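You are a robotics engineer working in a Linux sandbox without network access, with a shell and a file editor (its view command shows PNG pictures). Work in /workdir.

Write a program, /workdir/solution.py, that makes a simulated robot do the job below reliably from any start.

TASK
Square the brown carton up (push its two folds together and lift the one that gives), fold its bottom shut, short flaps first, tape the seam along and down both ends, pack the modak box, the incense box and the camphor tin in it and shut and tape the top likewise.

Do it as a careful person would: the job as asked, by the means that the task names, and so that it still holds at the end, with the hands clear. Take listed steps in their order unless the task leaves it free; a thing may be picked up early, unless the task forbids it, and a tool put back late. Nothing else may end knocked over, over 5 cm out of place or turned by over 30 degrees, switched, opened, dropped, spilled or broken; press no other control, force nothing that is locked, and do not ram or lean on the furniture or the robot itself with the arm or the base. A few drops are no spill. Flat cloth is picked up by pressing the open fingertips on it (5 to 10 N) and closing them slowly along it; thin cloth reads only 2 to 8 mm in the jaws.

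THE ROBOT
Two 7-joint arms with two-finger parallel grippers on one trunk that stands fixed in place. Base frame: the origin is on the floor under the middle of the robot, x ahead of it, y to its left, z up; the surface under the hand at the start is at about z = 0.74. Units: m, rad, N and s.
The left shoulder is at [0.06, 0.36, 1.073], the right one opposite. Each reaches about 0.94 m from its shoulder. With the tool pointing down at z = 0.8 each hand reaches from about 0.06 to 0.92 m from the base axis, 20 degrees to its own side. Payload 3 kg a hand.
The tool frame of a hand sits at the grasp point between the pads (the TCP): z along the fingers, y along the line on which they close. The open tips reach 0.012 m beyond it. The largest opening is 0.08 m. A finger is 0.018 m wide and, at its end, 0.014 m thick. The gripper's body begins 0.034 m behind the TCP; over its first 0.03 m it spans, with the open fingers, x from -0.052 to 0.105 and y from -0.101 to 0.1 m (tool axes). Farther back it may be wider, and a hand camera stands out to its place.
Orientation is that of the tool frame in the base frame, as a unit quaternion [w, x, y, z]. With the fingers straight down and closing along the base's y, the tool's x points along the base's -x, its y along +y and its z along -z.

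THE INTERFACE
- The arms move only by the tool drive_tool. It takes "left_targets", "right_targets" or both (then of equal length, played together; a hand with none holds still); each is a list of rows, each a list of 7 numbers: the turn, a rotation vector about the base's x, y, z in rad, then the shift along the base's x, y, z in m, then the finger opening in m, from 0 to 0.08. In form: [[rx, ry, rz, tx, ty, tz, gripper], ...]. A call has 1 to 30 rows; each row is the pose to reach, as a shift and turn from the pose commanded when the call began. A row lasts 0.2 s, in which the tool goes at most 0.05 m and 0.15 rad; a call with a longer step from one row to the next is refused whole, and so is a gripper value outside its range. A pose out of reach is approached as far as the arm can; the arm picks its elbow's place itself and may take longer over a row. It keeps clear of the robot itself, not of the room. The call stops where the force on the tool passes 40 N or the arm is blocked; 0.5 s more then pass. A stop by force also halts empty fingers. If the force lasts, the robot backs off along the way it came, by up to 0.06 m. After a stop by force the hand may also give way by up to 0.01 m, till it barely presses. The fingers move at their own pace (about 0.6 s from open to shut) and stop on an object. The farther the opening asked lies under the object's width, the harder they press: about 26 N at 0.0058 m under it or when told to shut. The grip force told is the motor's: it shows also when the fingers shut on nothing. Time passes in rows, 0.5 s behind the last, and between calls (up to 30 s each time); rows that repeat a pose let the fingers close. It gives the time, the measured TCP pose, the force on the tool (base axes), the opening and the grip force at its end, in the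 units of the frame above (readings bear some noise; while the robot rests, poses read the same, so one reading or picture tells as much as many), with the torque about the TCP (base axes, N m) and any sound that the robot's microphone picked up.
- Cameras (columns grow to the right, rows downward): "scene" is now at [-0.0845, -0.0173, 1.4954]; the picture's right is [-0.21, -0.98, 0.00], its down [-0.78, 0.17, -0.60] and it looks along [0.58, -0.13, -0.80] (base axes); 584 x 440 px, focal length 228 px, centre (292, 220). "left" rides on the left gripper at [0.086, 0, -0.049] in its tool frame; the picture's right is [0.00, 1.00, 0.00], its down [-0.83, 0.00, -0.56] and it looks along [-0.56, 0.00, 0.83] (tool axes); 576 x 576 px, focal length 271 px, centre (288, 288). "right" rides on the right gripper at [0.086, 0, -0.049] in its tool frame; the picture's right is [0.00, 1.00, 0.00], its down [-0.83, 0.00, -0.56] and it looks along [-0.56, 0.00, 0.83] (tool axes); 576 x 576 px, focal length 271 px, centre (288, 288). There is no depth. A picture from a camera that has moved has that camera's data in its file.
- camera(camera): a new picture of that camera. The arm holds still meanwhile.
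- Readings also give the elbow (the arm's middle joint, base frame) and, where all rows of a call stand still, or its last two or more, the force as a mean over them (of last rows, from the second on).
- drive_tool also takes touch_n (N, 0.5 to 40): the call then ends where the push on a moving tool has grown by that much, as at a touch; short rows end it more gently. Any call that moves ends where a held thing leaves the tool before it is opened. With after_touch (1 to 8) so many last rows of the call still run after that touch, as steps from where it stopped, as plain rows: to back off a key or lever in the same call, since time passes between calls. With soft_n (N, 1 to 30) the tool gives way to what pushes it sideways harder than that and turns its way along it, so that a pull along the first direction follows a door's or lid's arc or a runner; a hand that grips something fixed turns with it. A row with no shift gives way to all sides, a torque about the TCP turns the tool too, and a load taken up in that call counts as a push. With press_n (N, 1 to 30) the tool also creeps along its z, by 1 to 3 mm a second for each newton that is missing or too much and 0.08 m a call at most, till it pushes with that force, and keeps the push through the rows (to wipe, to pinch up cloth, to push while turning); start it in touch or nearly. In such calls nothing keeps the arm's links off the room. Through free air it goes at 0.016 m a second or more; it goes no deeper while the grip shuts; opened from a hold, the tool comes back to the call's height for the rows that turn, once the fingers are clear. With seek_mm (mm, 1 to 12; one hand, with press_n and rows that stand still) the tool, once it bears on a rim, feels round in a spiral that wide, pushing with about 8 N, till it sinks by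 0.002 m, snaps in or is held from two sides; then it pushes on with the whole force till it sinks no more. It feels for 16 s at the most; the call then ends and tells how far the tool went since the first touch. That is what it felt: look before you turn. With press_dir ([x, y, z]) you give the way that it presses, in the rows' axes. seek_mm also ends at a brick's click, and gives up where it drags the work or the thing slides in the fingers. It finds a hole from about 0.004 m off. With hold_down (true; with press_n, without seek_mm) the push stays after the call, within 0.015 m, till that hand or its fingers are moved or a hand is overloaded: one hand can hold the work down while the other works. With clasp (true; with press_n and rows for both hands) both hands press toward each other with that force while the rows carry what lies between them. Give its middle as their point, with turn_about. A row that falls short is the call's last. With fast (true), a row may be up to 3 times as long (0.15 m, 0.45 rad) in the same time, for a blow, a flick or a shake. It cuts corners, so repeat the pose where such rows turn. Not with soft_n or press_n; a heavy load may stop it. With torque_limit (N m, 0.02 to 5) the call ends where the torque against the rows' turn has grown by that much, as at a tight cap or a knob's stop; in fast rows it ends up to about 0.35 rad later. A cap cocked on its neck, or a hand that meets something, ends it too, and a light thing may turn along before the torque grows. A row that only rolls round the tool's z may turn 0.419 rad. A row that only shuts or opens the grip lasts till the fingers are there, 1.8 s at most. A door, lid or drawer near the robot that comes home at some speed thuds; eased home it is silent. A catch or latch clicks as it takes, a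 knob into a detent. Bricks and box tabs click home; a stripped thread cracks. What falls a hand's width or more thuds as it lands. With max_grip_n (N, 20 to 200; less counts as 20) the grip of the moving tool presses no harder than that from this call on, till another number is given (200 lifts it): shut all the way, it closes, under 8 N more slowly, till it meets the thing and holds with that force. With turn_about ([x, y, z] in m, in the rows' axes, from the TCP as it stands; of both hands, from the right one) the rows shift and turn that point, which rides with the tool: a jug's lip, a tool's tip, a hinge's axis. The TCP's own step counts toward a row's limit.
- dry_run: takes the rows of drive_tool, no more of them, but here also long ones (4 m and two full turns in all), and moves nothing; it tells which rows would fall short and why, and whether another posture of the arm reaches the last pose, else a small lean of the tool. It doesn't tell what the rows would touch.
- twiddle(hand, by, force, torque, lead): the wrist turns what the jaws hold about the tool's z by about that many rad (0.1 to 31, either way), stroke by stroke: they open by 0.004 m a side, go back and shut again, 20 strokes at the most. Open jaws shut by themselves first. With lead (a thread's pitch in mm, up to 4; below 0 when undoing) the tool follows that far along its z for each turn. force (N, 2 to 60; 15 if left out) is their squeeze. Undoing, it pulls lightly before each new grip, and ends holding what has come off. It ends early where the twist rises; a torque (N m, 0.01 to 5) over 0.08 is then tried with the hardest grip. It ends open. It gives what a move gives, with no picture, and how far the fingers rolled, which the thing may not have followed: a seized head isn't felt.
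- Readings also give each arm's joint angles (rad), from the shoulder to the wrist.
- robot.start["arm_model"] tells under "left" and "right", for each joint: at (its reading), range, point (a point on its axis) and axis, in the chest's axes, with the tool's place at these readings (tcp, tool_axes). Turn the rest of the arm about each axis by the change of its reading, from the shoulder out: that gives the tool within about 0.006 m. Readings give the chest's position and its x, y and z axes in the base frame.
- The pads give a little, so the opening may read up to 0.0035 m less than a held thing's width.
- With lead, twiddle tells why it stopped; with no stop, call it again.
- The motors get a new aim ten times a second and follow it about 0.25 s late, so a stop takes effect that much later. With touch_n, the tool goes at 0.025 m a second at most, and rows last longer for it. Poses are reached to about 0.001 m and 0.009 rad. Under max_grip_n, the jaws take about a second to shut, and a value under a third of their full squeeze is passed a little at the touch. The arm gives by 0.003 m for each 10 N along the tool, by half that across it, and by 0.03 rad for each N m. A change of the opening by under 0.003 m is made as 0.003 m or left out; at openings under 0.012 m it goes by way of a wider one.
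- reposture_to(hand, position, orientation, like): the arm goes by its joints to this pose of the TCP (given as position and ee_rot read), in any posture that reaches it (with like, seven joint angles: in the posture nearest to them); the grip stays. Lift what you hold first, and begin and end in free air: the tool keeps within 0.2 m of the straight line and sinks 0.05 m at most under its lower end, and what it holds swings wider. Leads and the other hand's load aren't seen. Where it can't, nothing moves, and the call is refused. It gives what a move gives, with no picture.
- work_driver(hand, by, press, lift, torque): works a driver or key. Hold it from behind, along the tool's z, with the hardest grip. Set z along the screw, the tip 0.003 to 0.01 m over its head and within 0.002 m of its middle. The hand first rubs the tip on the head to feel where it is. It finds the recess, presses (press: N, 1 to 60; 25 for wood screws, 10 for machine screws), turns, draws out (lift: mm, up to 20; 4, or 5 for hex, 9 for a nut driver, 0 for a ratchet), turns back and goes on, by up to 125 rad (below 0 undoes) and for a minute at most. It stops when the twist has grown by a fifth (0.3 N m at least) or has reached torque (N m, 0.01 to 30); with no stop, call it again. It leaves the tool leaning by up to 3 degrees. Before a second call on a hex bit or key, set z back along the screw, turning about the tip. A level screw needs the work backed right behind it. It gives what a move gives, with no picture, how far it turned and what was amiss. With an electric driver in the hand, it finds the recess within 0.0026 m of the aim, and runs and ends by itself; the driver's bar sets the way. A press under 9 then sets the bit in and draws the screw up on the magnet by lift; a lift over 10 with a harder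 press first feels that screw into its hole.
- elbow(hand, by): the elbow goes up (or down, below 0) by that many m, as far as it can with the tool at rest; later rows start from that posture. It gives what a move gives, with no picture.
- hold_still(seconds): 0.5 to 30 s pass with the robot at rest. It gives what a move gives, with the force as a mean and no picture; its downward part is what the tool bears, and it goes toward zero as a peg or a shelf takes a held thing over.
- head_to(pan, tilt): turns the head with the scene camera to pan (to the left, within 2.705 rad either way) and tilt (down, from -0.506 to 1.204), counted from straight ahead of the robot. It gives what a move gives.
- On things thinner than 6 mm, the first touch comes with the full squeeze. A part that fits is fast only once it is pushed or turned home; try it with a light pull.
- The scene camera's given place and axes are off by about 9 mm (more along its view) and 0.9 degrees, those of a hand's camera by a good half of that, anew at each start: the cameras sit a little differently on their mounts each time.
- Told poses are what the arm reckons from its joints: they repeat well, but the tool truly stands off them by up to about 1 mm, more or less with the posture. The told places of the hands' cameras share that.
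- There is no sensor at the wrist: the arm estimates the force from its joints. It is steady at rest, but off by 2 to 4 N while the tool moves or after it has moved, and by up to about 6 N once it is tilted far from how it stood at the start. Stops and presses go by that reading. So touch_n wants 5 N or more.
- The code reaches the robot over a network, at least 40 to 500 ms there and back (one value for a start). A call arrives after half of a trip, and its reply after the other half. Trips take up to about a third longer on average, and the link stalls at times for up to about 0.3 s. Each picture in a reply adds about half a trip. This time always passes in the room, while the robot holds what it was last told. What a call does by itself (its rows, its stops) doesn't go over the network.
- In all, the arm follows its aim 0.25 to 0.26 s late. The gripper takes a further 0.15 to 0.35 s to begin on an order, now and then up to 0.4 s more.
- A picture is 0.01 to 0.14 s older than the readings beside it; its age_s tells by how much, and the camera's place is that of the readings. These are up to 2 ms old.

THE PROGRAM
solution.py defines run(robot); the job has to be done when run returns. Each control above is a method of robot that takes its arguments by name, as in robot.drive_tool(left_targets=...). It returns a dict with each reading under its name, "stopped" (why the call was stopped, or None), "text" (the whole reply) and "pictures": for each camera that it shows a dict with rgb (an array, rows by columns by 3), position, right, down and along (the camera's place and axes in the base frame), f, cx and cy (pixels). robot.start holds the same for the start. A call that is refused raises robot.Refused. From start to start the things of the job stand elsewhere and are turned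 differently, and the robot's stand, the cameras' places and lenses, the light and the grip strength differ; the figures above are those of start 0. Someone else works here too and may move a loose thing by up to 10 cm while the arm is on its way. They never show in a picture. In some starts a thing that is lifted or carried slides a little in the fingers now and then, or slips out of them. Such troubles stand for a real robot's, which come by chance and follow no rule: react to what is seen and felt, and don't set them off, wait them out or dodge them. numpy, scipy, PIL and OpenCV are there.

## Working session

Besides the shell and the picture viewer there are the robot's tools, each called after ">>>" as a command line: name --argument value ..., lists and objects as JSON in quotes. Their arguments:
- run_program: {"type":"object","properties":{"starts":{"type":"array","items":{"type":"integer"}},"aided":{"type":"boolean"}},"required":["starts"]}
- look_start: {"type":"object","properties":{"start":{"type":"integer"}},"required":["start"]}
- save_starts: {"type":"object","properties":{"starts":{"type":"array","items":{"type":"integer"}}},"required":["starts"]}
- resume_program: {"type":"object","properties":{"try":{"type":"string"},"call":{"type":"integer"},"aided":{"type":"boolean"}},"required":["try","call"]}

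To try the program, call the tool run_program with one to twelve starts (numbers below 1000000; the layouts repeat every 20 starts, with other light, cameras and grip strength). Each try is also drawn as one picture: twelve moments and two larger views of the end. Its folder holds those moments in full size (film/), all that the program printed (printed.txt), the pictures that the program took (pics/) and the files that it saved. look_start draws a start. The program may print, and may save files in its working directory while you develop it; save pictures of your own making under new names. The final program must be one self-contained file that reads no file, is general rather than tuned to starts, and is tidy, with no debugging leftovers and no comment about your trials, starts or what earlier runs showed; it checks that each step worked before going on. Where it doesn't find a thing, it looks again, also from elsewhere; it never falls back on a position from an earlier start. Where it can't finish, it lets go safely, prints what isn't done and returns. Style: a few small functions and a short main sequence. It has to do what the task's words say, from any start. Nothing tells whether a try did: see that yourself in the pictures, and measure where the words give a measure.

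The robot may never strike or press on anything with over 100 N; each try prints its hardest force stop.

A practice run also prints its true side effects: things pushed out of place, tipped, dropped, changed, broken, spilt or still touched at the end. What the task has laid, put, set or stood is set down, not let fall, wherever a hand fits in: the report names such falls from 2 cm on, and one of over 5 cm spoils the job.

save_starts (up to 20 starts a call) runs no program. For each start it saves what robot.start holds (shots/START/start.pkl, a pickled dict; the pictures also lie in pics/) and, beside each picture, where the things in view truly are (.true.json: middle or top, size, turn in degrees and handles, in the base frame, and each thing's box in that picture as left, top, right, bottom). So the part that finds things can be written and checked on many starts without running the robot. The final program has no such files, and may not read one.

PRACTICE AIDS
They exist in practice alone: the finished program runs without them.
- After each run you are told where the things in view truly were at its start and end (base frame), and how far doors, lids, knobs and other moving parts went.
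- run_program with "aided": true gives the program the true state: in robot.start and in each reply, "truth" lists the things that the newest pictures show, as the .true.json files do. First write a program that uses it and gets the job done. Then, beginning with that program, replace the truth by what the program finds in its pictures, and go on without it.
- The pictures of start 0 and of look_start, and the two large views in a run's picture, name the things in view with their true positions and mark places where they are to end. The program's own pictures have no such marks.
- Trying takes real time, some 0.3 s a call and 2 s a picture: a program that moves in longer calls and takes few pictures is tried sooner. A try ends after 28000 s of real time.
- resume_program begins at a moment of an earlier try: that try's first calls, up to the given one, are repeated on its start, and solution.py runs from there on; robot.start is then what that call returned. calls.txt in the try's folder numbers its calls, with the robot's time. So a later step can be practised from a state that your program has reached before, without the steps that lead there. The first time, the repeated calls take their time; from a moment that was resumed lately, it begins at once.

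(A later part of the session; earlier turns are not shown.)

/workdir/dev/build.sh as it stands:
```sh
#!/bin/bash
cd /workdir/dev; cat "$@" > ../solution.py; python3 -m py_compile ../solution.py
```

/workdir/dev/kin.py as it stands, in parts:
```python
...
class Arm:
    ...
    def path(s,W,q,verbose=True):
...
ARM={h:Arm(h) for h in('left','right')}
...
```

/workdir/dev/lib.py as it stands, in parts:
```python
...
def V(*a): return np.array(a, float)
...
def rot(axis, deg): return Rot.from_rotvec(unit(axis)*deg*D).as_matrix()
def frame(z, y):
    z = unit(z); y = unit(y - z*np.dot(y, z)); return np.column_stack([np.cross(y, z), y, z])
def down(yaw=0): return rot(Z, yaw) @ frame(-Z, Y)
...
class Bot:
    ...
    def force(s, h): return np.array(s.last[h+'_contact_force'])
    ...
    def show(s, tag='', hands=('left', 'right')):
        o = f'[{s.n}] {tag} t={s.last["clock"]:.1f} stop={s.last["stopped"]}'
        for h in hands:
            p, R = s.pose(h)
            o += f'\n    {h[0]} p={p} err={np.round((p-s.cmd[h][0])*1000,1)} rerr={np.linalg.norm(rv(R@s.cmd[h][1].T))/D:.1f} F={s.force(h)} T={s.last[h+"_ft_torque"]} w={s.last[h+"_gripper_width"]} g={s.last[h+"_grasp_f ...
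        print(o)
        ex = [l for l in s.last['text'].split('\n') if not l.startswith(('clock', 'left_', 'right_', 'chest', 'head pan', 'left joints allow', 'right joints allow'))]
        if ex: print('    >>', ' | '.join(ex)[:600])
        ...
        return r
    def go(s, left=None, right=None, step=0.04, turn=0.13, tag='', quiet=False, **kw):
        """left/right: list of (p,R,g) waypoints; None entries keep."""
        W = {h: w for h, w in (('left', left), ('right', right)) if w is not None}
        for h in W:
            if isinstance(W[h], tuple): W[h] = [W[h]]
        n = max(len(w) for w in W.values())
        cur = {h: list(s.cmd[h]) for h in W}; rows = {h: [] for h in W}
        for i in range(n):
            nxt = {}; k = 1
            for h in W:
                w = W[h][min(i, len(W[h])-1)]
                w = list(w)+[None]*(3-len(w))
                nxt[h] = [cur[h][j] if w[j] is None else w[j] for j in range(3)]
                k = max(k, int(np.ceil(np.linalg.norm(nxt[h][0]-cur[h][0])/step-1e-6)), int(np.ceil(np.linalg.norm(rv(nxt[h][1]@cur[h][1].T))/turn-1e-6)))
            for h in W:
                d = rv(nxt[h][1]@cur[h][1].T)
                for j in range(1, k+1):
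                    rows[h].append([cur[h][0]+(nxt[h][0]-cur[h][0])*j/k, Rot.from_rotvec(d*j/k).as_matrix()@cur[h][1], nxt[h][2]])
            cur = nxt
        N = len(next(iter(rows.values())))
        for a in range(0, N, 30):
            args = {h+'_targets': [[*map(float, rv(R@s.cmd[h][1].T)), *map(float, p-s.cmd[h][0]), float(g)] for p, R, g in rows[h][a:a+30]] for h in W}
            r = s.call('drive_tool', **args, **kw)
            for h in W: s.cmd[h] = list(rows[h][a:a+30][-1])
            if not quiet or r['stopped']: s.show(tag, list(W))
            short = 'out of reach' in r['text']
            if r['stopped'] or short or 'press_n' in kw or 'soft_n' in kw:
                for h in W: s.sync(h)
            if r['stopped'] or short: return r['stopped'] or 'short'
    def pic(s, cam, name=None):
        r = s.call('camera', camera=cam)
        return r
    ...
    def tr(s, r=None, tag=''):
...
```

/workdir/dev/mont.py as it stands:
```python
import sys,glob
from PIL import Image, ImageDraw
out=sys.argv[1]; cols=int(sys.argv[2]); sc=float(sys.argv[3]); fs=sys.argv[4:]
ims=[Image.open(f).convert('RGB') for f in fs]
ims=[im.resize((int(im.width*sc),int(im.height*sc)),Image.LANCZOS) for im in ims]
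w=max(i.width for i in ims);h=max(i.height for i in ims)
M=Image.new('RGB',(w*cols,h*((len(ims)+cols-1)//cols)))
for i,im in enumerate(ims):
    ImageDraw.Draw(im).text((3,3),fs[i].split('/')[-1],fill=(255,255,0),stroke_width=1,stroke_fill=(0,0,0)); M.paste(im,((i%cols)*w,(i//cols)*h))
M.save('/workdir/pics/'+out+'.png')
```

>>> resume_program --try "009_start15" --call 8 --aided true

```text
start 15: the program ran to its end; ended at 68 s after 19 calls; force stops 0; side effects: tape gun is still touched; picture: runs/010_start15/film.png
truly, at the start (base frame, m): modak box middle [0.37, 0.11, 0.76], turned -90.0 degrees; brown carton inside top [0.417, -0.13, 0.813], turned -90.0 degrees; incense box middle [0.47, 0.11, 0.755], turned -90.0 degrees; camphor tin middle [0.57, 0.11, 0.757], turned -90.0 degrees; carton leaflet middle [0.76, -0.18, 0.873], turned -90.0 degrees; brown carton back top flap middle [0.543, -0.27, 0.751], turned to 0.0 degrees (shut 90.0, open 0.0); brown carton back wall middle [0.46, -0.27, 0.751], turned to 178.0 degrees (shut 90.0, open 0.0); brown carton front top flap middle [0.543, -0.13, 0.742], turned to 0.0 degrees (shut 90.0, open 0.0); red tape gun middle [0.47, -0.5, 0.769], turned 10.0 degrees; brown carton left top flap middle [0.539, -0.1, 0.748], turned to 0.0 degrees (shut 90.0, open 0.0); brown carton back bottom flap middle [0.376, -0.27, 0.751], turned to 0.0 degrees (shut 90.0, open 0.0); brown carton left wall middle [0.46, -0.1, 0.748], turned to 2.0 degrees (shut 90.0, open 0.0); brown carton front bottom flap middle [0.376, -0.13, 0.742], turned to 0.0 degrees (shut 90.0, open 0.0); brown carton left bottom flap middle [0.38, -0.1, 0.748], turned to 0.0 degrees (shut 90.0, open 0.0)
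truly, at the end (base frame, m): brown carton middle [0.46, -0.13, 0.742], turned -90.0 degrees; modak box middle [0.37, 0.11, 0.76], turned -90.0 degrees; brown carton inside top [0.417, -0.13, 0.813], turned -90.0 degrees; incense box middle [0.47, 0.108, 0.755], turned -90.0 degrees; camphor tin middle [0.57, 0.11, 0.757], turned -90.0 degrees; red tape gun middle [0.524, -0.2, 0.906], turned 179.0 degrees; brown carton left wall middle [0.459, -0.1, 0.748], turned to 2.0 degrees (shut 90.0, open 0.0); brown carton left top flap middle [0.539, -0.1, 0.748], turned to 0.3 degrees (shut 90.0, open 0.0); brown carton left bottom flap middle [0.38, -0.1, 0.748], turned to 0.3 degrees (shut 90.0, open 0.0); brown carton back top flap middle [0.543, -0.27, 0.75], turned to 0.5 degrees (shut 90.0, open 0.0); brown carton front top flap middle [0.543, -0.13, 0.742], turned to 0.1 degrees (shut 90.0, open 0.0); brown carton back wall middle [0.46, -0.27, 0.751], turned to 178.0 degrees (shut 90.0, open 0.0); brown carton front bottom flap middle [0.376, -0.13, 0.742], turned to 0.1 degrees (shut 90.0, open 0.0); carton leaflet middle [0.76, -0.18, 0.873], turned -90.0 degrees; brown carton back bottom flap middle [0.376, -0.27, 0.751], turned to 0.0 degrees (shut 90.0, open 0.0)
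truly, parts that move: brown carton back top flap turns from 90 (shut) to 0 (open) degrees: 0 at the start, 0 to 0.5 on the way, 0.5 at the end; brown carton back wall turns from 90 (shut) to 0 (open) degrees: 178 at the start, 178 to 178 on the way, 178 at the end; brown carton front top flap turns from 90 (shut) to 0 (open) degrees: 0 at the start, 0 to 0.1 on the way, 0.1 at the end; brown carton left top flap turns from 90 (shut) to 0 (open) degrees: 0 at the start, 0 to 0.4 on the way, 0.3 at the end; brown carton back bottom flap turns from 90 (shut) to 0 (open) degrees: 0 at the start, 0 to 0 on the way, 0 at the end; brown carton left wall turns from 90 (shut) to 0 (open) degrees: 2 at the start, 2 to 2 on the way, 2 at the end; brown carton front bottom flap turns from 90 (shut) to 0 (open) degrees: 0 at the start, 0 to 0.1 on the way, 0.1 at the end; brown carton left bottom flap turns from 90 (shut) to 0 (open) degrees: 0 at the start, 0 to 0.4 on the way, 0.3 at the end
s on the row's line, as far along as the tool got
    r p=[ 0.5031 -0.1004  0.958 ] err=[ 0.1 -0.4 18.5] rerr=0.0 F=[-4.1  1.9 -5.1] T=[0.0, 0.24, -0.37] w=0.022 g=37.2 q=[0.11 0.3  0.02 2.4  1.69 1.51 0.43]
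    >> stopped in row 9 (right hand): the force on the tool changed by as much as was asked; the commanded pose now lies on the row's line, as far along as the tool got
touch p [ 0.5031 -0.1004  0.958 ] F [-4.1  1.9 -5.1] T [0.0, 0.24, -0.37] []
press p [ 0.5036 -0.1     0.9576] F [-3.8  2.2  2.6] T [-0.11, 0.28, -0.45] []
roll p [ 0.4242 -0.0995  0.9573] F [-3.   2.2  3.7] T [-0.12, 0.42, -0.28] []
up p [ 0.4233 -0.1007  0.9947] F [-3.7  2.3 -5.3] T [-0.07, 0.14, -0.13] []
above p [ 0.4455 -0.0999  0.9679] F [-3.5  1.9 -3.7] T [-0.2, 0.39, -0.19] []
[9]  t=41.5 stop=stopped in row 10 (right hand): the force on the tool changed by as much as was asked; the commanded pose now lies on the row's line, as far along as the tool got
    r p=[ 0.446  -0.0997  0.9406] err=[ 0.5  0.3 17.3] rerr=0.5 F=[-3.4  2.2 -3.8] T=[-0.15, 0.18, -0.11] w=0.022 g=37.1 q=[ 0.11  0.24  0.04  2.56  1.7   1.51 -0.29]
    >> stopped in row 10 (right hand): the force on the tool changed by as much as was asked; the commanded pose now lies on the row's line, as far along as the tool got
touch p [ 0.446  -0.0997  0.9406] F [-3.4  2.2 -3.8] T [-0.15, 0.18, -0.11] []
press p [ 0.4453 -0.0993  0.9394] F [-3.5  2.3  1.8] T [-0.25, -0.21, -0.15] []
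roll p [ 0.3057 -0.0995  0.9385] F [-3.3  3.8  2.1] T [-0.09, -0.55, -0.27] []
up p [ 0.3054 -0.1     0.9767] F [-3.   2.1 -6.1] T [0.03, 0.56, -0.19] []
above p [ 0.6416 -0.2006  0.9521] F [-4.   3.  -4.8] T [-0.11, -0.12, -0.34] []
[15]  t=57.7 stop=stopped in row 9 (right hand): the force on the tool changed by as much as was asked; the commanded pose now lies on the row's line, as far along as the tool got
    r p=[ 0.6418 -0.2003  0.9255] err=[-0.3 -0.3 18.2] rerr=0.9 F=[-3.5  3.  -2.8] T=[-0.17, 0.14, -0.2] w=0.022 g=37.2 q=[-0.04  0.65 -0.05  1.92  1.52  1.64  1.03]
    >> stopped in row 9 (right hand): the force on the tool changed by as much as was asked; the commanded pose now lies on the row's line, as far along as the tool got
touch p [ 0.6418 -0.2003  0.9255] F [-3.5  3.  -2.8] T [-0.17, 0.14, -0.2] []
press p [ 0.6422 -0.2001  0.9238] F [-3.8  2.6  0.7] T [-0.06, 0.53, -0.21] []
roll p [ 0.5319 -0.1999  0.9233] F [-2.7  3.4  1.9] T [-0.07, 0.76, -0.26] []
up p [ 0.5315 -0.2006  0.9625] F [-2.5  1.8 -5. ] T [0.01, 0.04, -0.18] []
```

```bash
cd /workdir/dev; python3 mont.py a 3 1.1 $(ls ../runs/010_start15/pics/*left.png | tail -3)
```

```text
(no output)
```

View /workdir/pics/a.png

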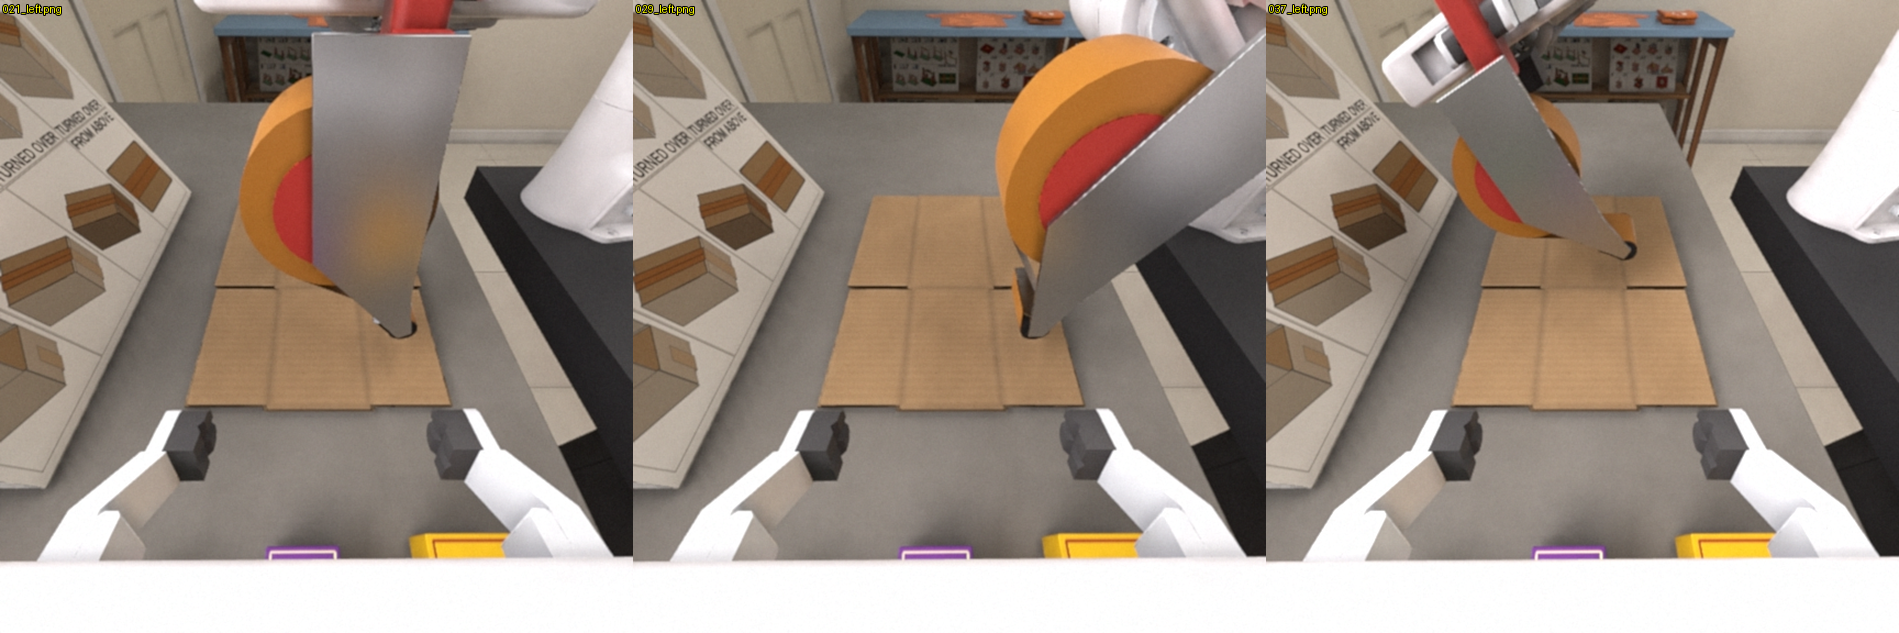

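```bash
cd /workdir/dev; tail -7 ../runs/008_start15/calls.txt; python3 - <<'E'
from kin import *
for h,q in(('left',[0.04,-0.68,-0.01,2.62,-0.01,1.2,0.04]),('right',[-0.138,-0.278,-0.199,2.567,-0.072,0.85,-0.283])):
  for sg in (1,-1):
    print(h,sg)
    R=frame(rot(Y,25)@X,sg*(rot(Y,25)@Z)); y=-.27
    ARM[h].path([(V(.4,y,1.05),frame(-Z,sg*X)),(V(.31,y,.88),R),(V(.36,y,.855),R),(V(.36,y,.95),R),(V(.5,-.15,1.0),frame(-Z,sg*X))],q)
E
```

```text
19 43.1 s hold_still
20 43.6 s camera
21 45.9 s drive_tool
22 48.4 s drive_tool
23 52.4 s drive_tool
24 73.3 s hold_still
25 73.7 s camera
left 1
[ 0.4  -0.27  1.05] q [ 0.7   0.62  0.52  1.32 -0.3   1.28 -0.34] err 0.000 marg 0.42 elb [0.22 0.17 1.29] wr [ 0.37 -0.19  1.26]
[ 0.31 -0.27  0.88] q [ 1.31  0.69  0.13  1.75 -1.45  1.2   0.8 ] err 0.000 marg 1.03 elb [0.12 0.1  1.26] wr [ 0.15 -0.21  1.02]
[ 0.36  -0.27   0.855] q [ 1.27  0.77  0.08  1.69 -1.5   1.13  0.8 ] err 0.000 marg 0.96 elb [0.14 0.09 1.24] wr [ 0.2  -0.21  1.  ]
[ 0.36 -0.27  0.95] q [ 1.25  0.58  0.1   1.75 -1.44  1.15  0.67] err 0.000 marg 1.06 elb [0.13 0.13 1.29] wr [ 0.2  -0.2   1.09]
[ 0.5  -0.15  1.  ] q [ 0.52  0.48  0.4   1.63 -0.21  1.07 -0.59] err 0.000 marg 1.19 elb [0.23 0.23 1.32] wr [ 0.45 -0.08  1.21]
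left -1
[ 0.4  -0.27  1.05] q [-1.28 -1.22  1.56  1.25  1.24  1.69  2.08] err 0.024 marg 0.00 elb [0.06 0.05 1.18] wr [ 0.33 -0.22  1.26]
[ 0.31 -0.27  0.88] q [-0.6  -1.73  1.63  1.83  1.07  0.78  2.08] err 0.154 marg 0.00 elb [-0.15  0.12  1.02] wr [ 0.09 -0.2   1.  ]
[ 0.36  -0.27   0.855] q [-0.72 -1.73  1.66  1.77  1.08  0.7   2.08] err 0.151 marg 0.00 elb [-0.12  0.09  1.02] wr [ 0.14 -0.2   0.98]
[ 0.36 -0.27  0.95] q [-0.73 -1.73  1.53  1.8   1.08  0.8   2.08] err 0.129 marg 0.00 elb [-0.12  0.09  1.03] wr [ 0.15 -0.2   1.04]
[ 0.5  -0.15  1.  ] q [-1.32 -1.13  1.66  1.56  1.13  1.49  1.87] err 0.071 marg 0.00 elb [0.07 0.06 1.2 ] wr [ 0.42 -0.12  1.21]
right 1
[ 0.4  -0.27  1.05] q [-0.55 -0.8   0.74  2.67  0.55  1.19  1.36] err 0.000 marg 0.34 elb [-0.07 -0.22  1.34] wr [ 0.31 -0.25  1.26]
[ 0.31 -0.27  0.88] q [-0.13 -1.33  2.49  3.01  2.86  0.1   1.15] err 0.181 marg 0.00 elb [-0.25 -0.27  1.08] wr [ 0.09 -0.23  0.89]
[ 0.36  -0.27   0.855] q [-0.24 -1.6   2.55  2.92  2.86  0.3   1.19] err 0.009 marg 0.00 elb [-0.23 -0.24  0.99] wr [ 0.14 -0.24  0.87]
[ 0.36 -0.27  0.95] q [-0.27 -1.34  1.98  3.04  2.75  0.27  0.72] err 0.028 marg 0.00 elb [-0.22 -0.2   1.11] wr [ 0.15 -0.19  0.98]
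[ 0.5  -0.15  1.  ] q [-1.09 -0.78  1.41  2.3   0.86  1.17  1.4 ] err 0.000 marg 0.02 elb [ 0.03 -0.13  1.31] wr [ 0.41 -0.14  1.21]
right -1
[ 0.4  -0.27  1.05] q [ 0.37 -0.6  -0.11  2.7  -0.07  1.04 -1.25] err 0.000 marg 0.33 elb [-0.04 -0.41  1.38] wr [ 0.32 -0.3   1.26]
[ 0.31 -0.27  0.88] q [-2.86 -1.73 -2.34  3.04 -1.24  3.12 -3.52] err 0.505 marg 0.00 elb [ 0.34 -0.22  0.97] wr [-0.06 -0.24  0.94]
[ 0.36  -0.27   0.855] q [-2.86  0.25 -2.58  3.04 -2.61  0.75 -3.65] err 0.327 marg 0.00 elb [ 0.04 -0.32  1.4 ] wr [ 0.2  -0.2   1.06]
[ 0.36 -0.27  0.95] q [-2.86  1.05 -1.93  3.04 -2.86  0.08 -3.65] err 0.250 marg 0.00 elb [-0.21 -0.36  1.26] wr [ 0.09 -0.15  1.11]
[ 0.5  -0.15  1.  ] q [-2.86 -0.45 -2.72  1.57 -2.86 -0.58 -3.65] err 0.360 marg 0.00 elb [ 0.25 -0.27  1.33] wr [ 0.54 -0.02  1.25]
```

```bash
cd /workdir/dev; python3 - <<'E'
s=open('lib.py').read()
s=s.replace("if not quiet or r['stopped']: s.show(tag, list(W))","if not quiet or (r['stopped'] and 'touch_n' not in kw) or 'out of reach' in r['text']: s.show(tag, list(W))").replace("tag='', quiet=False","tag='', quiet=True")
open('lib.py','w').write(s)
E
cat > e6.py <<'E'
def run(robot):
    b = Bot(robot)
    def rep(t): print(t, 'FR', b.force('right'),'FL', b.force('left'),b.last['left_gripper_width'],end=''); b.tr()
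    R=frame(rot(Y,25)@X,Z); p=V(.364,-.27,.860)
    b.go(left=[(b.cmd['left'][0]+V(0,.02,.2),),(V(.33,-.15,1.02),frame(rot(Y,50)@X,Z),.08),(p-.07*R[:,2]+V(0,0,.05),R),(p-.06*R[:,2],)], right=[(b.cmd['right'][0]+V(0,0,.1),),(V(.45,-.62,1.1),)])
    b.pic('left')
    b.go(left=(p,),step=.015); rep('at')
    b.go(left=(None,None,0.)); rep('shut'); b.pic('scene')
    b.go(left=[(p+V(0,0,.04),),(V(.40,-.25,.97),frame(rot(Y,55)@X,Z)),(V(.50,-.2,1.02),down(-90))],step=.02,turn=.08); rep('up'); b.pic('scene'); rep('')
    b.go(left=(V(.50,-.2,.96),),step=.008); rep('down'); b.pic('scene'); rep('')
E
./build.sh lib.py e6.py; cat > sc.py <<'E'
import sys,glob,os
from PIL import Image
import subprocess
run=sorted(glob.glob('/workdir/runs/*'))[-1] if sys.argv[1]=='-' else glob.glob('/workdir/runs/'+sys.argv[1]+'*')[0]
n=int(sys.argv[2]); fs=sorted(glob.glob(run+'/pics/*.png')); fs=fs[-n:] if len(sys.argv)<4 else fs[-n:][:int(sys.argv[3])]; out=[]
for f in fs:
    im=Image.open(f)
    if 'scene' in f: im=im.crop((190,70,430,310)).resize((576,576),Image.LANCZOS)
    o='/tmp/'+os.path.basename(f); im.save(o); out.append(o)
subprocess.run(['python3','/workdir/dev/mont.py','a',str(min(len(out),3 if len(out) in(3,5,6,9) else 4)),'0.85']+out)
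E
```

```text
(no output)
```

>>> resume_program --try "008_start15" --call 25 --aided true

```text
start 15: the program ran to its end; ended at 90 s after 9 calls; force stops 0; side effects: none; picture: runs/011_start15/film.png
truly, at the start (base frame, m): modak box middle [0.37, 0.11, 0.76], turned -90.0 degrees; brown carton inside top [0.417, -0.13, 0.813], turned -90.0 degrees; incense box middle [0.47, 0.11, 0.755], turned -90.0 degrees; camphor tin middle [0.57, 0.11, 0.757], turned -90.0 degrees; carton leaflet middle [0.76, -0.18, 0.873], turned -90.0 degrees; brown carton back top flap middle [0.543, -0.27, 0.751], turned to 0.0 degrees (shut 90.0, open 0.0); brown carton back wall middle [0.46, -0.27, 0.751], turned to 178.0 degrees (shut 90.0, open 0.0); brown carton front top flap middle [0.543, -0.13, 0.742], turned to 0.0 degrees (shut 90.0, open 0.0); red tape gun middle [0.47, -0.5, 0.769], turned 10.0 degrees; brown carton left top flap middle [0.539, -0.1, 0.748], turned to 0.0 degrees (shut 90.0, open 0.0); brown carton back bottom flap middle [0.376, -0.27, 0.751], turned to 0.0 degrees (shut 90.0, open 0.0); brown carton left wall middle [0.46, -0.1, 0.748], turned to 2.0 degrees (shut 90.0, open 0.0); brown carton front bottom flap middle [0.376, -0.13, 0.742], turned to 0.0 degrees (shut 90.0, open 0.0); brown carton left bottom flap middle [0.38, -0.1, 0.748], turned to 0.0 degrees (shut 90.0, open 0.0)
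truly, at the end (base frame, m): brown carton middle [0.459, -0.209, 0.742], turned -90.0 degrees; modak box middle [0.37, 0.11, 0.76], turned -90.0 degrees; brown carton inside top [0.417, -0.209, 0.813], turned -90.0 degrees; incense box middle [0.47, 0.11, 0.755], turned -90.0 degrees; camphor tin middle [0.57, 0.11, 0.757], turned -90.0 degrees; brown carton back wall middle [0.459, -0.314, 0.838], turned to 138.8 degrees (shut 90.0, open 0.0); brown carton back top flap middle [0.543, -0.314, 0.838], turned to 0.0 degrees (shut 90.0, open 0.0); brown carton left top flap middle [0.539, -0.161, 0.791], turned to 0.0 degrees (shut 90.0, open 0.0); brown carton left wall middle [0.459, -0.161, 0.791], turned to 41.2 degrees (shut 90.0, open 0.0); brown carton back bottom flap middle [0.375, -0.315, 0.838], turned to 0.0 degrees (shut 90.0, open 0.0); brown carton left bottom flap middle [0.379, -0.161, 0.791], turned to 0.0 degrees (shut 90.0, open 0.0); brown carton front bottom flap middle [0.375, -0.209, 0.742], turned to 0.1 degrees (shut 90.0, open 0.0); brown carton right bottom flap middle [0.379, -0.363, 0.788], turned to -0.0 degrees (shut 90.0, open 0.0); carton leaflet middle [0.76, -0.18, 0.873], turned -90.0 degrees; red tape gun middle [0.47, -0.5, 0.769], turned 10.0 degrees
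truly, parts that move: brown carton back top flap turns from 90 (shut) to 0 (open) degrees: 0 at the start, 0 to 0 on the way, 0 at the end; brown carton back wall turns from 90 (shut) to 0 (open) degrees: 178 at the start, 116.5 to 178 on the way, 138.8 at the end; brown carton front top flap turns from 90 (shut) to 0 (open) degrees: 0 at the start, 0 to 0.1 on the way, 0.1 at the end; brown carton left top flap turns from 90 (shut) to 0 (open) degrees: 0 at the start, 0 to 0 on the way, 0 at the end; brown carton back bottom flap turns from 90 (shut) to 0 (open) degrees: 0 at the start, 0 to 0 on the way, 0 at the end; brown carton left wall turns from 90 (shut) to 0 (open) degrees: 2 at the start, 2 to 63.5 on the way, 41.2 at the end; brown carton front bottom flap turns from 90 (shut) to 0 (open) degrees: 0 at the start, 0 to 0.1 on the way, 0.1 at the end; brown carton left bottom flap turns from 90 (shut) to 0 (open) degrees: 0 at the start, 0 to 0 on the way, 0 at the end
[1]  t=78.2 stop=None
    l p=[ 0.3193 -0.1962  0.9891] err=[  9.7  73.8 103.7] rerr=15.0 F=[-2.2 -0.7 -0.1] T=[0.02, -0.19, 0.24] w=0.0801 g=0.1 q=[ 0.48  0.4   0.92  2.05 -1.38  1.19  0.59]
    r p=[ 0.4501 -0.6206  1.1002] err=[ 0.1 -0.6  0.2] rerr=0.0 F=[-1.7  0.5 -0.3] T=[-0.05, -0.09, -0.06] w=0.05 g=0.1 q=[-0.28 -0.27 -0.29  2.28 -0.09  1.12  1.05]
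    >> left hand out of reach, approached as far as the arm can: row 16 (row 16: the arm would meet the other arm; short by 0.017 m and 0.052 rad)
[3]  t=79.9 stop=None
    l p=[ 0.3189 -0.1963  0.988 ] err=[-45.1  73.7 128. ] rerr=0.1 F=[-1.1 -0.9  0.5] T=[0.05, -0.04, 0.18] w=0.0801 g=0.1 q=[ 0.48  0.4   0.92  2.05 -1.38  1.19  0.59]
    >> left hand out of reach, approached as far as the arm can: row 1 (row 1: the arm would meet the other arm; short by 0.013 m and 0.0 rad)
at FR [-1.6  0.  -0.5] FL [-1.1 -0.9  0.5] 0.0801    TR  bbf=0 lbf=0 bw=139 lw=41 fbf=0 rbf=-0 btf=0 ltf=0 | carton [0.459, -0.209, 0.742] y-90.0 t0 bwp [0.459, -0.414, 0.836] in [0.417, -0.209, 0.813]
shut FR [-2.   0.2 -0.2] FL [-1.2 -0.8  0.5] 0.0    TR  bbf=0 lbf=0 bw=139 lw=41 fbf=0 rbf=-0 btf=0 ltf=0 | carton [0.459, -0.209, 0.742] y-90.0 t0 bwp [0.459, -0.414, 0.836] in [0.417, -0.209, 0.813]
[6]  t=83.5 stop=None
    l p=[ 0.319  -0.1963  0.9881] err=[-181.     3.7  -31.9] rerr=49.9 F=[-0.9 -1.   0.4] T=[0.07, -0.04, 0.19] w=0.0 g=29.1 q=[ 0.48  0.4   0.92  2.05 -1.38  1.19  0.59]
    >> left hand out of reach, approached as far as the arm can: row 1 (row 1: the arm would meet the other arm; short by 0.018 m and 0.0 rad)
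up FR [-1.6 -0.1 -0.1] FL [-0.9 -1.   0.4] 0.0    TR  bbf=0 lbf=0 bw=139 lw=41 fbf=0 rbf=-0 btf=0 ltf=0 | carton [0.459, -0.209, 0.742] y-90.0 t0 bwp [0.459, -0.414, 0.836] in [0.417, -0.209, 0.813]
 FR [-1.6 -0.1 -0.1] FL [-0.9 -1.   0.4] 0.0    TR  bbf=0 lbf=0 bw=139 lw=41 fbf=0 rbf=-0 btf=0 ltf=0 | carton [0.459, -0.209, 0.742] y-90.0 t0 bwp [0.459, -0.414, 0.836] in [0.417, -0.209, 0.813]
down FR [-1.9 -0.1 -0.4] FL [-1.3  0.5  0.7] 0.0    TR  bw=139 btf=0 ltf=0 lw=41 bbf=0 lbf=0 fbf=0 rbf=-0 | carton [0.459, -0.209, 0.742] y-90.0 t0 bwp [0.459, -0.414, 0.836] in [0.417, -0.209, 0.813]
 FR [-1.9 -0.1 -0.4] FL [-1.3  0.5  0.7] 0.0    TR  bw=139 btf=0 ltf=0 lw=41 bbf=0 lbf=0 fbf=0 rbf=-0 | carton [0.459, -0.209, 0.742] y-90.0 t0 bwp [0.459, -0.414, 0.836] in [0.417, -0.209, 0.813]
```

```bash
cd /workdir/dev; python3 sc.py - 4
```

```text
(no output)
```

View /workdir/pics/a.png

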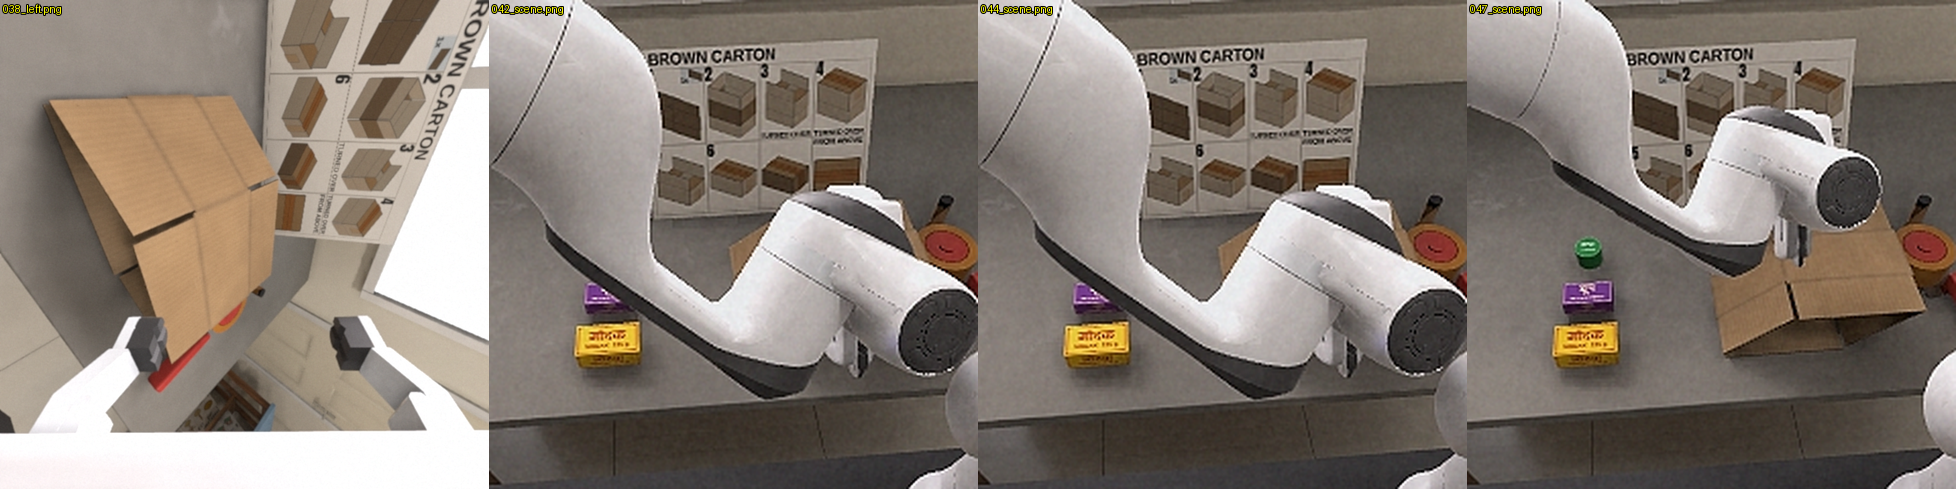

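```bash
cd /workdir/dev; cat > e6.py <<'E'
def run(robot):
    b = Bot(robot)
    def rep(t): print(t, 'FL', b.force('left'),b.last['left_gripper_width'],end=''); b.tr()
    G=lambda a: rot(Y,a)@rot(Z,-25)@frame(X,Z)
    R=G(30); p=V(.411,-.255,.838)-.058*(rot(Y,30)@X); pa=p-V(0,0,.006)
    b.go(right=[(b.cmd['right'][0]+V(0,0,.1),),(V(.45,-.62,1.1),)])
    b.go(left=[(b.cmd['left'][0]+V(0,.02,.2),),(V(.33,-.15,1.02),G(60),.08),(pa-.06*R[:,2]+V(0,0,.05),R),(pa-.05*R[:,2],)])
    b.pic('left')
    b.go(left=(pa,),step=.015); rep('at')
    b.go(left=[(None,None,0.04),(p,None,0.02),(None,None,0.)]); b.go(left=(None,None,0.)); rep('shut'); b.pic('left')
    b.go(left=[(p+V(0,0,.04),),(V(.40,-.23,.97),G(55)),(V(.50,-.2,1.02),G(90))],step=.02,turn=.08); rep('up'); b.pic('scene'); rep('')
    b.go(left=(V(.50,-.2,.966),),step=.008); rep('down'); b.pic('scene'); rep('')
E
./build.sh lib.py e6.py
```

```text
(no output)
```

>>> resume_program --try "008_start15" --call 25 --aided true

```text
start 15: the program ran to its end; ended at 95 s after 11 calls; force stops 0; side effects: prasad carton back bottom is still touched; picture: runs/012_start15/film.png
truly, at the start (base frame, m): modak box middle [0.37, 0.11, 0.76], turned -90.0 degrees; brown carton inside top [0.417, -0.13, 0.813], turned -90.0 degrees; incense box middle [0.47, 0.11, 0.755], turned -90.0 degrees; camphor tin middle [0.57, 0.11, 0.757], turned -90.0 degrees; carton leaflet middle [0.76, -0.18, 0.873], turned -90.0 degrees; brown carton back top flap middle [0.543, -0.27, 0.751], turned to 0.0 degrees (shut 90.0, open 0.0); brown carton back wall middle [0.46, -0.27, 0.751], turned to 178.0 degrees (shut 90.0, open 0.0); brown carton front top flap middle [0.543, -0.13, 0.742], turned to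 0.0 degrees (shut 90.0, open 0.0); red tape gun middle [0.47, -0.5, 0.769], turned 10.0 degrees; brown carton left top flap middle [0.539, -0.1, 0.748], turned to 0.0 degrees (shut 90.0, open 0.0); brown carton back bottom flap middle [0.376, -0.27, 0.751], turned to 0.0 degrees (shut 90.0, open 0.0); brown carton left wall middle [0.46, -0.1, 0.748], turned to 2.0 degrees (shut 90.0, open 0.0); brown carton front bottom flap middle [0.376, -0.13, 0.742], turned to 0.0 degrees (shut 90.0, open 0.0); brown carton left bottom flap middle [0.38, -0.1, 0.748], turned to 0.0 degrees (shut 90.0, open 0.0)
truly, at the end (base frame, m): brown carton middle [0.401, -0.157, 0.859], turned -90.0 degrees; modak box middle [0.37, 0.11, 0.76], turned -90.0 degrees; incense box middle [0.47, 0.11, 0.755], turned -90.0 degrees; camphor tin middle [0.57, 0.11, 0.757], turned -90.0 degrees; brown carton back bottom flap middle [0.5, -0.26, 0.943], turned to -0.1 degrees (shut 90.0, open 0.0); brown carton left bottom flap middle [0.453, -0.107, 0.939], turned to 0.0 degrees (shut 90.0, open 0.0); brown carton front bottom flap middle [0.402, -0.157, 0.943], turned to 0.1 degrees (shut 90.0, open 0.0); brown carton right bottom flap middle [0.449, -0.31, 0.939], turned to -0.0 degrees (shut 90.0, open 0.0); brown carton back wall middle [0.5, -0.26, 0.859], turned to 137.4 degrees (shut 90.0, open 0.0); brown carton left wall middle [0.452, -0.107, 0.859], turned to 42.6 degrees (shut 90.0, open 0.0); brown carton right wall middle [0.449, -0.31, 0.859], turned to 42.6 degrees (shut 90.0, open 0.0); brown carton back top flap middle [0.499, -0.26, 0.775], turned to 0.0 degrees (shut 90.0, open 0.0); brown carton left top flap middle [0.453, -0.107, 0.779], turned to -1.3 degrees (shut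 90.0, open 0.0); brown carton front top flap middle [0.402, -0.157, 0.775], turned to 1.5 degrees (shut 90.0, open 0.0); brown carton right top flap middle [0.449, -0.309, 0.779], turned to 1.3 degrees (shut 90.0, open 0.0); carton leaflet middle [0.76, -0.18, 0.873], turned -90.0 degrees
truly, parts that move: brown carton back top flap turns from 90 (shut) to 0 (open) degrees: 0 at the start, 0 to 0 on the way, 0 at the end; brown carton back wall turns from 90 (shut) to 0 (open) degrees: 178 at the start, 134.5 to 178 on the way, 137.4 at the end; brown carton front top flap turns from 90 (shut) to 0 (open) degrees: 0 at the start, 0 to 1.5 on the way, 1.5 at the end; brown carton left top flap turns from 90 (shut) to 0 (open) degrees: 0 at the start, -1.5 to 0 on the way, -1.3 at the end; brown carton back bottom flap turns from 90 (shut) to 0 (open) degrees: 0 at the start, -14 to 0 on the way, -0.1 at the end; brown carton left wall turns from 90 (shut) to 0 (open) degrees: 2 at the start, 2 to 45.5 on the way, 42.6 at the end; brown carton front bottom flap turns from 90 (shut) to 0 (open) degrees: 0 at the start, 0 to 0.1 on the way, 0.1 at the end; brown carton left bottom flap turns from 90 (shut) to 0 (open) degrees: 0 at the start, 0 to 0 on the way, 0 at the end
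at FL [-1.3 -1.9  0.1] 0.0801    TR  bbf=0 bw=139 lbf=0 fbf=0 rbf=-0 lw=41 rw=41 btf=0 ltf=0 rtf=-0 | carton [0.459, -0.209, 0.742] y-90.0 t0 bwp [0.459, -0.414, 0.836] in [0.417, -0.209, 0.813]
shut FL [-1.3 -1.4  0.8] 0.0032    TR  bbf=-14 fbf=0 rbf=-0 lbf=0 bw=158 rw=22 lw=22 btf=0 rtf=1 ltf=-2 | carton [0.451, -0.185, 0.768] y-90.0 t15 bwp [0.464, -0.415, 0.821] in [0.429, -0.185, 0.848]
up FL [-1.  -0.2 -2.9] 0.0032    TR  bbf=-7 lbf=0 fbf=0 bw=134 rbf=-0 lw=46 rw=46 btf=0 ltf=-1 rtf=1 | carton [0.402, -0.163, 0.894] y-90.0 t83 bwp [0.503, -0.361, 0.907] in [0.468, -0.162, 0.944]
 FL [-1.  -0.2 -2.9] 0.0032    TR  bbf=-7 lbf=0 fbf=0 bw=134 rbf=-0 lw=46 rw=46 btf=0 ltf=-1 rtf=1 | carton [0.402, -0.163, 0.894] y-90.0 t83 bwp [0.503, -0.361, 0.907] in [0.468, -0.162, 0.944]
down FL [-1.3 -0.4 13.9] 0.0032    TR  bbf=-0 lbf=0 fbf=0 rbf=-0 bw=137 lw=43 rw=43 btf=0 ltf=-1 ftf=2 rtf=1 | carton [0.401, -0.157, 0.859] y-90.0 t90 bwp [0.497, -0.36, 0.859]
 FL [-1.3 -0.4 13.9] 0.0032    TR  bbf=-0 lbf=0 fbf=0 rbf=-0 bw=137 lw=43 rw=43 btf=0 ltf=-1 ftf=2 rtf=1 | carton [0.401, -0.157, 0.859] y-90.0 t90 bwp [0.497, -0.36, 0.859]
```

```bash
cd /workdir/dev; python3 sc.py - 4
```

```text
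(no output)
```

View /workdir/pics/a.png

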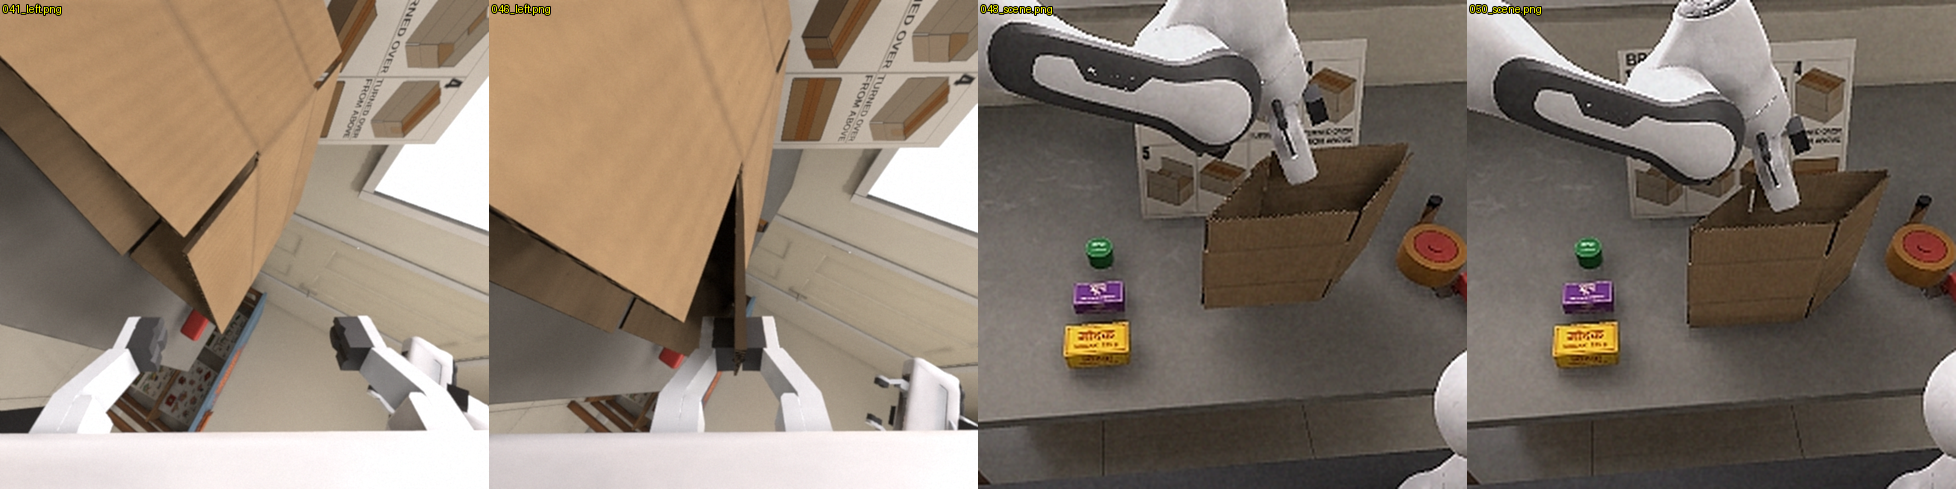

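```bash
cd /workdir/dev; tail -3 ../runs/012_start15/calls.txt; cat > e7.py <<'E'
def run(robot):
    b = Bot(robot)
    def rep(t): print(t, 'FL', b.force('left'),'FR', b.force('right'),b.last['left_gripper_width'],b.last['right_gripper_width'],end=''); b.tr()
    b.go(left=[(b.cmd['left'][0]+V(0,0,.004),),(None,None,.03),(None,),(None,),(None,),(b.cmd['left'][0]+V(0,.02,.05),)]); rep('free')
    RL=rot(X,-30)@down(-90); RR=rot(X,30)@down(90)
    pl=V(.5,-.178,.968); pr=V(.402,-.239,.968)
    b.go(left=[(pl+V(0,.02,.04),RL)],right=[(V(.42,-.45,1.1),down(0),.03),(V(.40,-.35,1.05),RR),(pr+V(0,-.02,.04),)])
    b.go(left=(pl,),right=(pr,),step=.01); b.go(left=(None,None,0.),right=(None,None,0.)); rep('grip')
    def P(th):
        d=.14*V(np.sin(th*D)-np.sin(43*D),np.cos(43*D)-np.cos(th*D),0)
        return pl+d*V(.3,.7,0)+V(0,0,.004), pr-d*V(.7,.3,0)+V(0,0,.004)
    th=43
    for T in (70,90,110,130,140):
        L=[P(a) for a in np.linspace(th,T,6)]; th=T
        b.go(left=[(l[0],) for l in L],right=[(l[1],) for l in L],step=.006); rep(T)
    b.pic('scene')
    L=[P(a) for a in np.linspace(th,95,8)]
    b.go(left=[(l[0],) for l in L],right=[(l[1],) for l in L],step=.006); rep(95)
    b.go(right=[(None,None,.04),(None,),(None,),(None,),(b.cmd['right'][0]+V(0,-.03,.06),)]); rep('free'); b.pic('scene')
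E
./build.sh lib.py e7.py
```

```text
34 91.8 s camera
35 94.3 s drive_tool
36 94.8 s camera
```

>>> resume_program --try "012_start15" --call 36 --aided true

```text
start 15: the program ran to its end; ended at 130 s after 13 calls; force stops 0; side effects: prasad carton back bottom is still touched; prasad carton left bottom is still touched; picture: runs/013_start15/film.png
truly, at the start (base frame, m): modak box middle [0.37, 0.11, 0.76], turned -90.0 degrees; brown carton inside top [0.417, -0.13, 0.813], turned -90.0 degrees; incense box middle [0.47, 0.11, 0.755], turned -90.0 degrees; camphor tin middle [0.57, 0.11, 0.757], turned -90.0 degrees; carton leaflet middle [0.76, -0.18, 0.873], turned -90.0 degrees; brown carton back top flap middle [0.543, -0.27, 0.751], turned to 0.0 degrees (shut 90.0, open 0.0); brown carton back wall middle [0.46, -0.27, 0.751], turned to 178.0 degrees (shut 90.0, open 0.0); brown carton front top flap middle [0.543, -0.13, 0.742], turned to 0.0 degrees (shut 90.0, open 0.0); red tape gun middle [0.47, -0.5, 0.769], turned 10.0 degrees; brown carton left top flap middle [0.539, -0.1, 0.748], turned to 0.0 degrees (shut 90.0, open 0.0); brown carton back bottom flap middle [0.376, -0.27, 0.751], turned to 0.0 degrees (shut 90.0, open 0.0); brown carton left wall middle [0.46, -0.1, 0.748], turned to 2.0 degrees (shut 90.0, open 0.0); brown carton front bottom flap middle [0.376, -0.13, 0.742], turned to 0.0 degrees (shut 90.0, open 0.0); brown carton left bottom flap middle [0.38, -0.1, 0.748], turned to 0.0 degrees (shut 90.0, open 0.0)
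truly, at the end (base frame, m): brown carton middle [0.371, -0.187, 0.859], turned -90.0 degrees; modak box middle [0.37, 0.11, 0.76], turned -90.0 degrees; brown carton inside top [0.441, -0.186, 0.904], turned -90.0 degrees; incense box middle [0.47, 0.11, 0.755], turned -90.0 degrees; camphor tin middle [0.57, 0.11, 0.757], turned -90.0 degrees; brown carton left bottom flap middle [0.439, -0.08, 0.941], turned to -2.7 degrees (shut 90.0, open 0.0); brown carton back bottom flap middle [0.513, -0.18, 0.948], turned to -2.6 degrees (shut 90.0, open 0.0); brown carton right bottom flap middle [0.441, -0.286, 0.942], turned to -1.5 degrees (shut 90.0, open 0.0); brown carton left wall middle [0.442, -0.082, 0.862], turned to 92.3 degrees (shut 90.0, open 0.0); brown carton back wall middle [0.515, -0.18, 0.864], turned to 87.7 degrees (shut 90.0, open 0.0); brown carton front bottom flap middle [0.369, -0.187, 0.943], turned to 1.1 degrees (shut 90.0, open 0.0); brown carton right wall middle [0.444, -0.285, 0.862], turned to 92.3 degrees (shut 90.0, open 0.0); brown carton left top flap middle [0.445, -0.081, 0.782], turned to -1.3 degrees (shut 90.0, open 0.0); brown carton back top flap middle [0.518, -0.18, 0.781], turned to 0.0 degrees (shut 90.0, open 0.0); brown carton front top flap middle [0.375, -0.187, 0.775], turned to 0.5 degrees (shut 90.0, open 0.0); brown carton right top flap middle [0.447, -0.285, 0.782], turned to 1.3 degrees (shut 90.0, open 0.0)
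truly, parts that move: brown carton back top flap turns from 90 (shut) to 0 (open) degrees: 0 at the start, 0 to 0 on the way, 0 at the end; brown carton back wall turns from 90 (shut) to 0 (open) degrees: 178 at the start, 45 to 178 on the way, 87.7 at the end; brown carton front top flap turns from 90 (shut) to 0 (open) degrees: 0 at the start, 0 to 3.2 on the way, 0.5 at the end; brown carton left top flap turns from 90 (shut) to 0 (open) degrees: 0 at the start, -1.5 to 0 on the way, -1.3 at the end; brown carton back bottom flap turns from 90 (shut) to 0 (open) degrees: 0 at the start, -14 to 0 on the way, -2.6 at the end; brown carton left wall turns from 90 (shut) to 0 (open) degrees: 2 at the start, 2 to 135 on the way, 92.3 at the end; brown carton front bottom flap turns from 90 (shut) to 0 (open) degrees: 0 at the start, 0 to 1.1 on the way, 1.1 at the end; brown carton left bottom flap turns from 90 (shut) to 0 (open) degrees: 0 at the start, -13.7 to 0 on the way, -2.7 at the end
free FL [ 0.6 -0.8 -1.3] FR [-1.4  1.1 -0.4] 0.0301 0.05    TR  bbf=-3 lbf=0 fbf=0 rbf=-0 bw=137 lw=43 rw=43 ltf=-1 btf=0 ftf=2 rtf=1 | carton [0.401, -0.157, 0.859] y-90.0 t90 bwp [0.497, -0.36, 0.859]
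grip FL [ 1.3 -1.3  1.2] FR [-3.5  0.3  0.6] 0.0032 0.0032    TR  bbf=-1 fbf=1 lbf=0 rbf=-0 bw=138 lw=42 rw=42 ltf=-1 btf=0 rtf=1 ftf=0 | carton [0.401, -0.157, 0.859] y-90.0 t89 bwp [0.499, -0.36, 0.86]
70 FL [-0.1 -2.2 -0.2] FR [-2.5  1.4 -0.6] 0.0032 0.0032    TR  lbf=0 bbf=-1 rbf=-0 fbf=1 lw=69 bw=111 rw=69 ltf=-1 btf=0 rtf=1 ftf=0 | carton [0.376, -0.174, 0.863] y-89.0 t89 bwp [0.51, -0.322, 0.864]
90 FL [-0.3 -2.  -0.1] FR [-1.8  2.3 -1. ] 0.0032 0.0032    TR  lbf=-2 rbf=-0 bbf=-1 fbf=1 lw=89 bw=91 rw=89 ltf=-1 btf=0 rtf=1 ftf=0 | carton [0.37, -0.188, 0.862] y-89.0 t89 bwp [0.513, -0.289, 0.864]
110 FL [-1.3 -3.3  0.9] FR [-2.4  2.5 -1.5] 0.0032 0.0032    TR  lbf=-8 rbf=-2 bbf=-1 fbf=1 lw=109 rw=109 bw=71 ltf=-1 rtf=1 btf=0 ftf=0 | carton [0.376, -0.203, 0.863] y-89.0 t89 bwp [0.511, -0.256, 0.864]
130 FL [ 0.5 -2.4 -0.4] FR [-1.6  4.5 -0.1] 0.0032 0.0032    TR  rbf=-8 lbf=-12 bbf=-1 fbf=1 lw=128 rw=128 bw=52 ltf=-1 rtf=1 btf=0 ftf=0 | carton [0.393, -0.215, 0.862] y-89.0 t89 bwp [0.505, -0.226, 0.864]
140 FL [ 0.  -8.4  0.4] FR [-3.1  7.  -1. ] 0.0032 0.0032    TR  rbf=-9 lbf=-14 bbf=-1 fbf=1 lw=135 rw=135 bw=45 ltf=-1 rtf=1 btf=0 ftf=0 | carton [0.403, -0.219, 0.862] y-88.0 t89 bwp [0.503, -0.216, 0.864] in [0.474, -0.216, 0.906]
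95 FL [-0.3 -0.1 -0.6] FR [-2.6  0.8 -2.2] 0.0032 0.0032    TR  lbf=-4 rbf=-2 bbf=-2 fbf=1 lw=95 bw=85 rw=95 ltf=-1 btf=0 rtf=1 ftf=0 | carton [0.371, -0.193, 0.862] y-89.0 t89 bwp [0.513, -0.28, 0.865]
free FL [-1.3 -0.6  0.2] FR [-1.8  1.1  0.9] 0.0032 0.0403    TR  lbf=-3 bbf=-3 rbf=-2 lw=92 bw=88 fbf=1 rw=92 ltf=-1 btf=0 ftf=0 rtf=1 | carton [0.371, -0.187, 0.859] y-90.0 t88 bwp [0.513, -0.28, 0.864]
```

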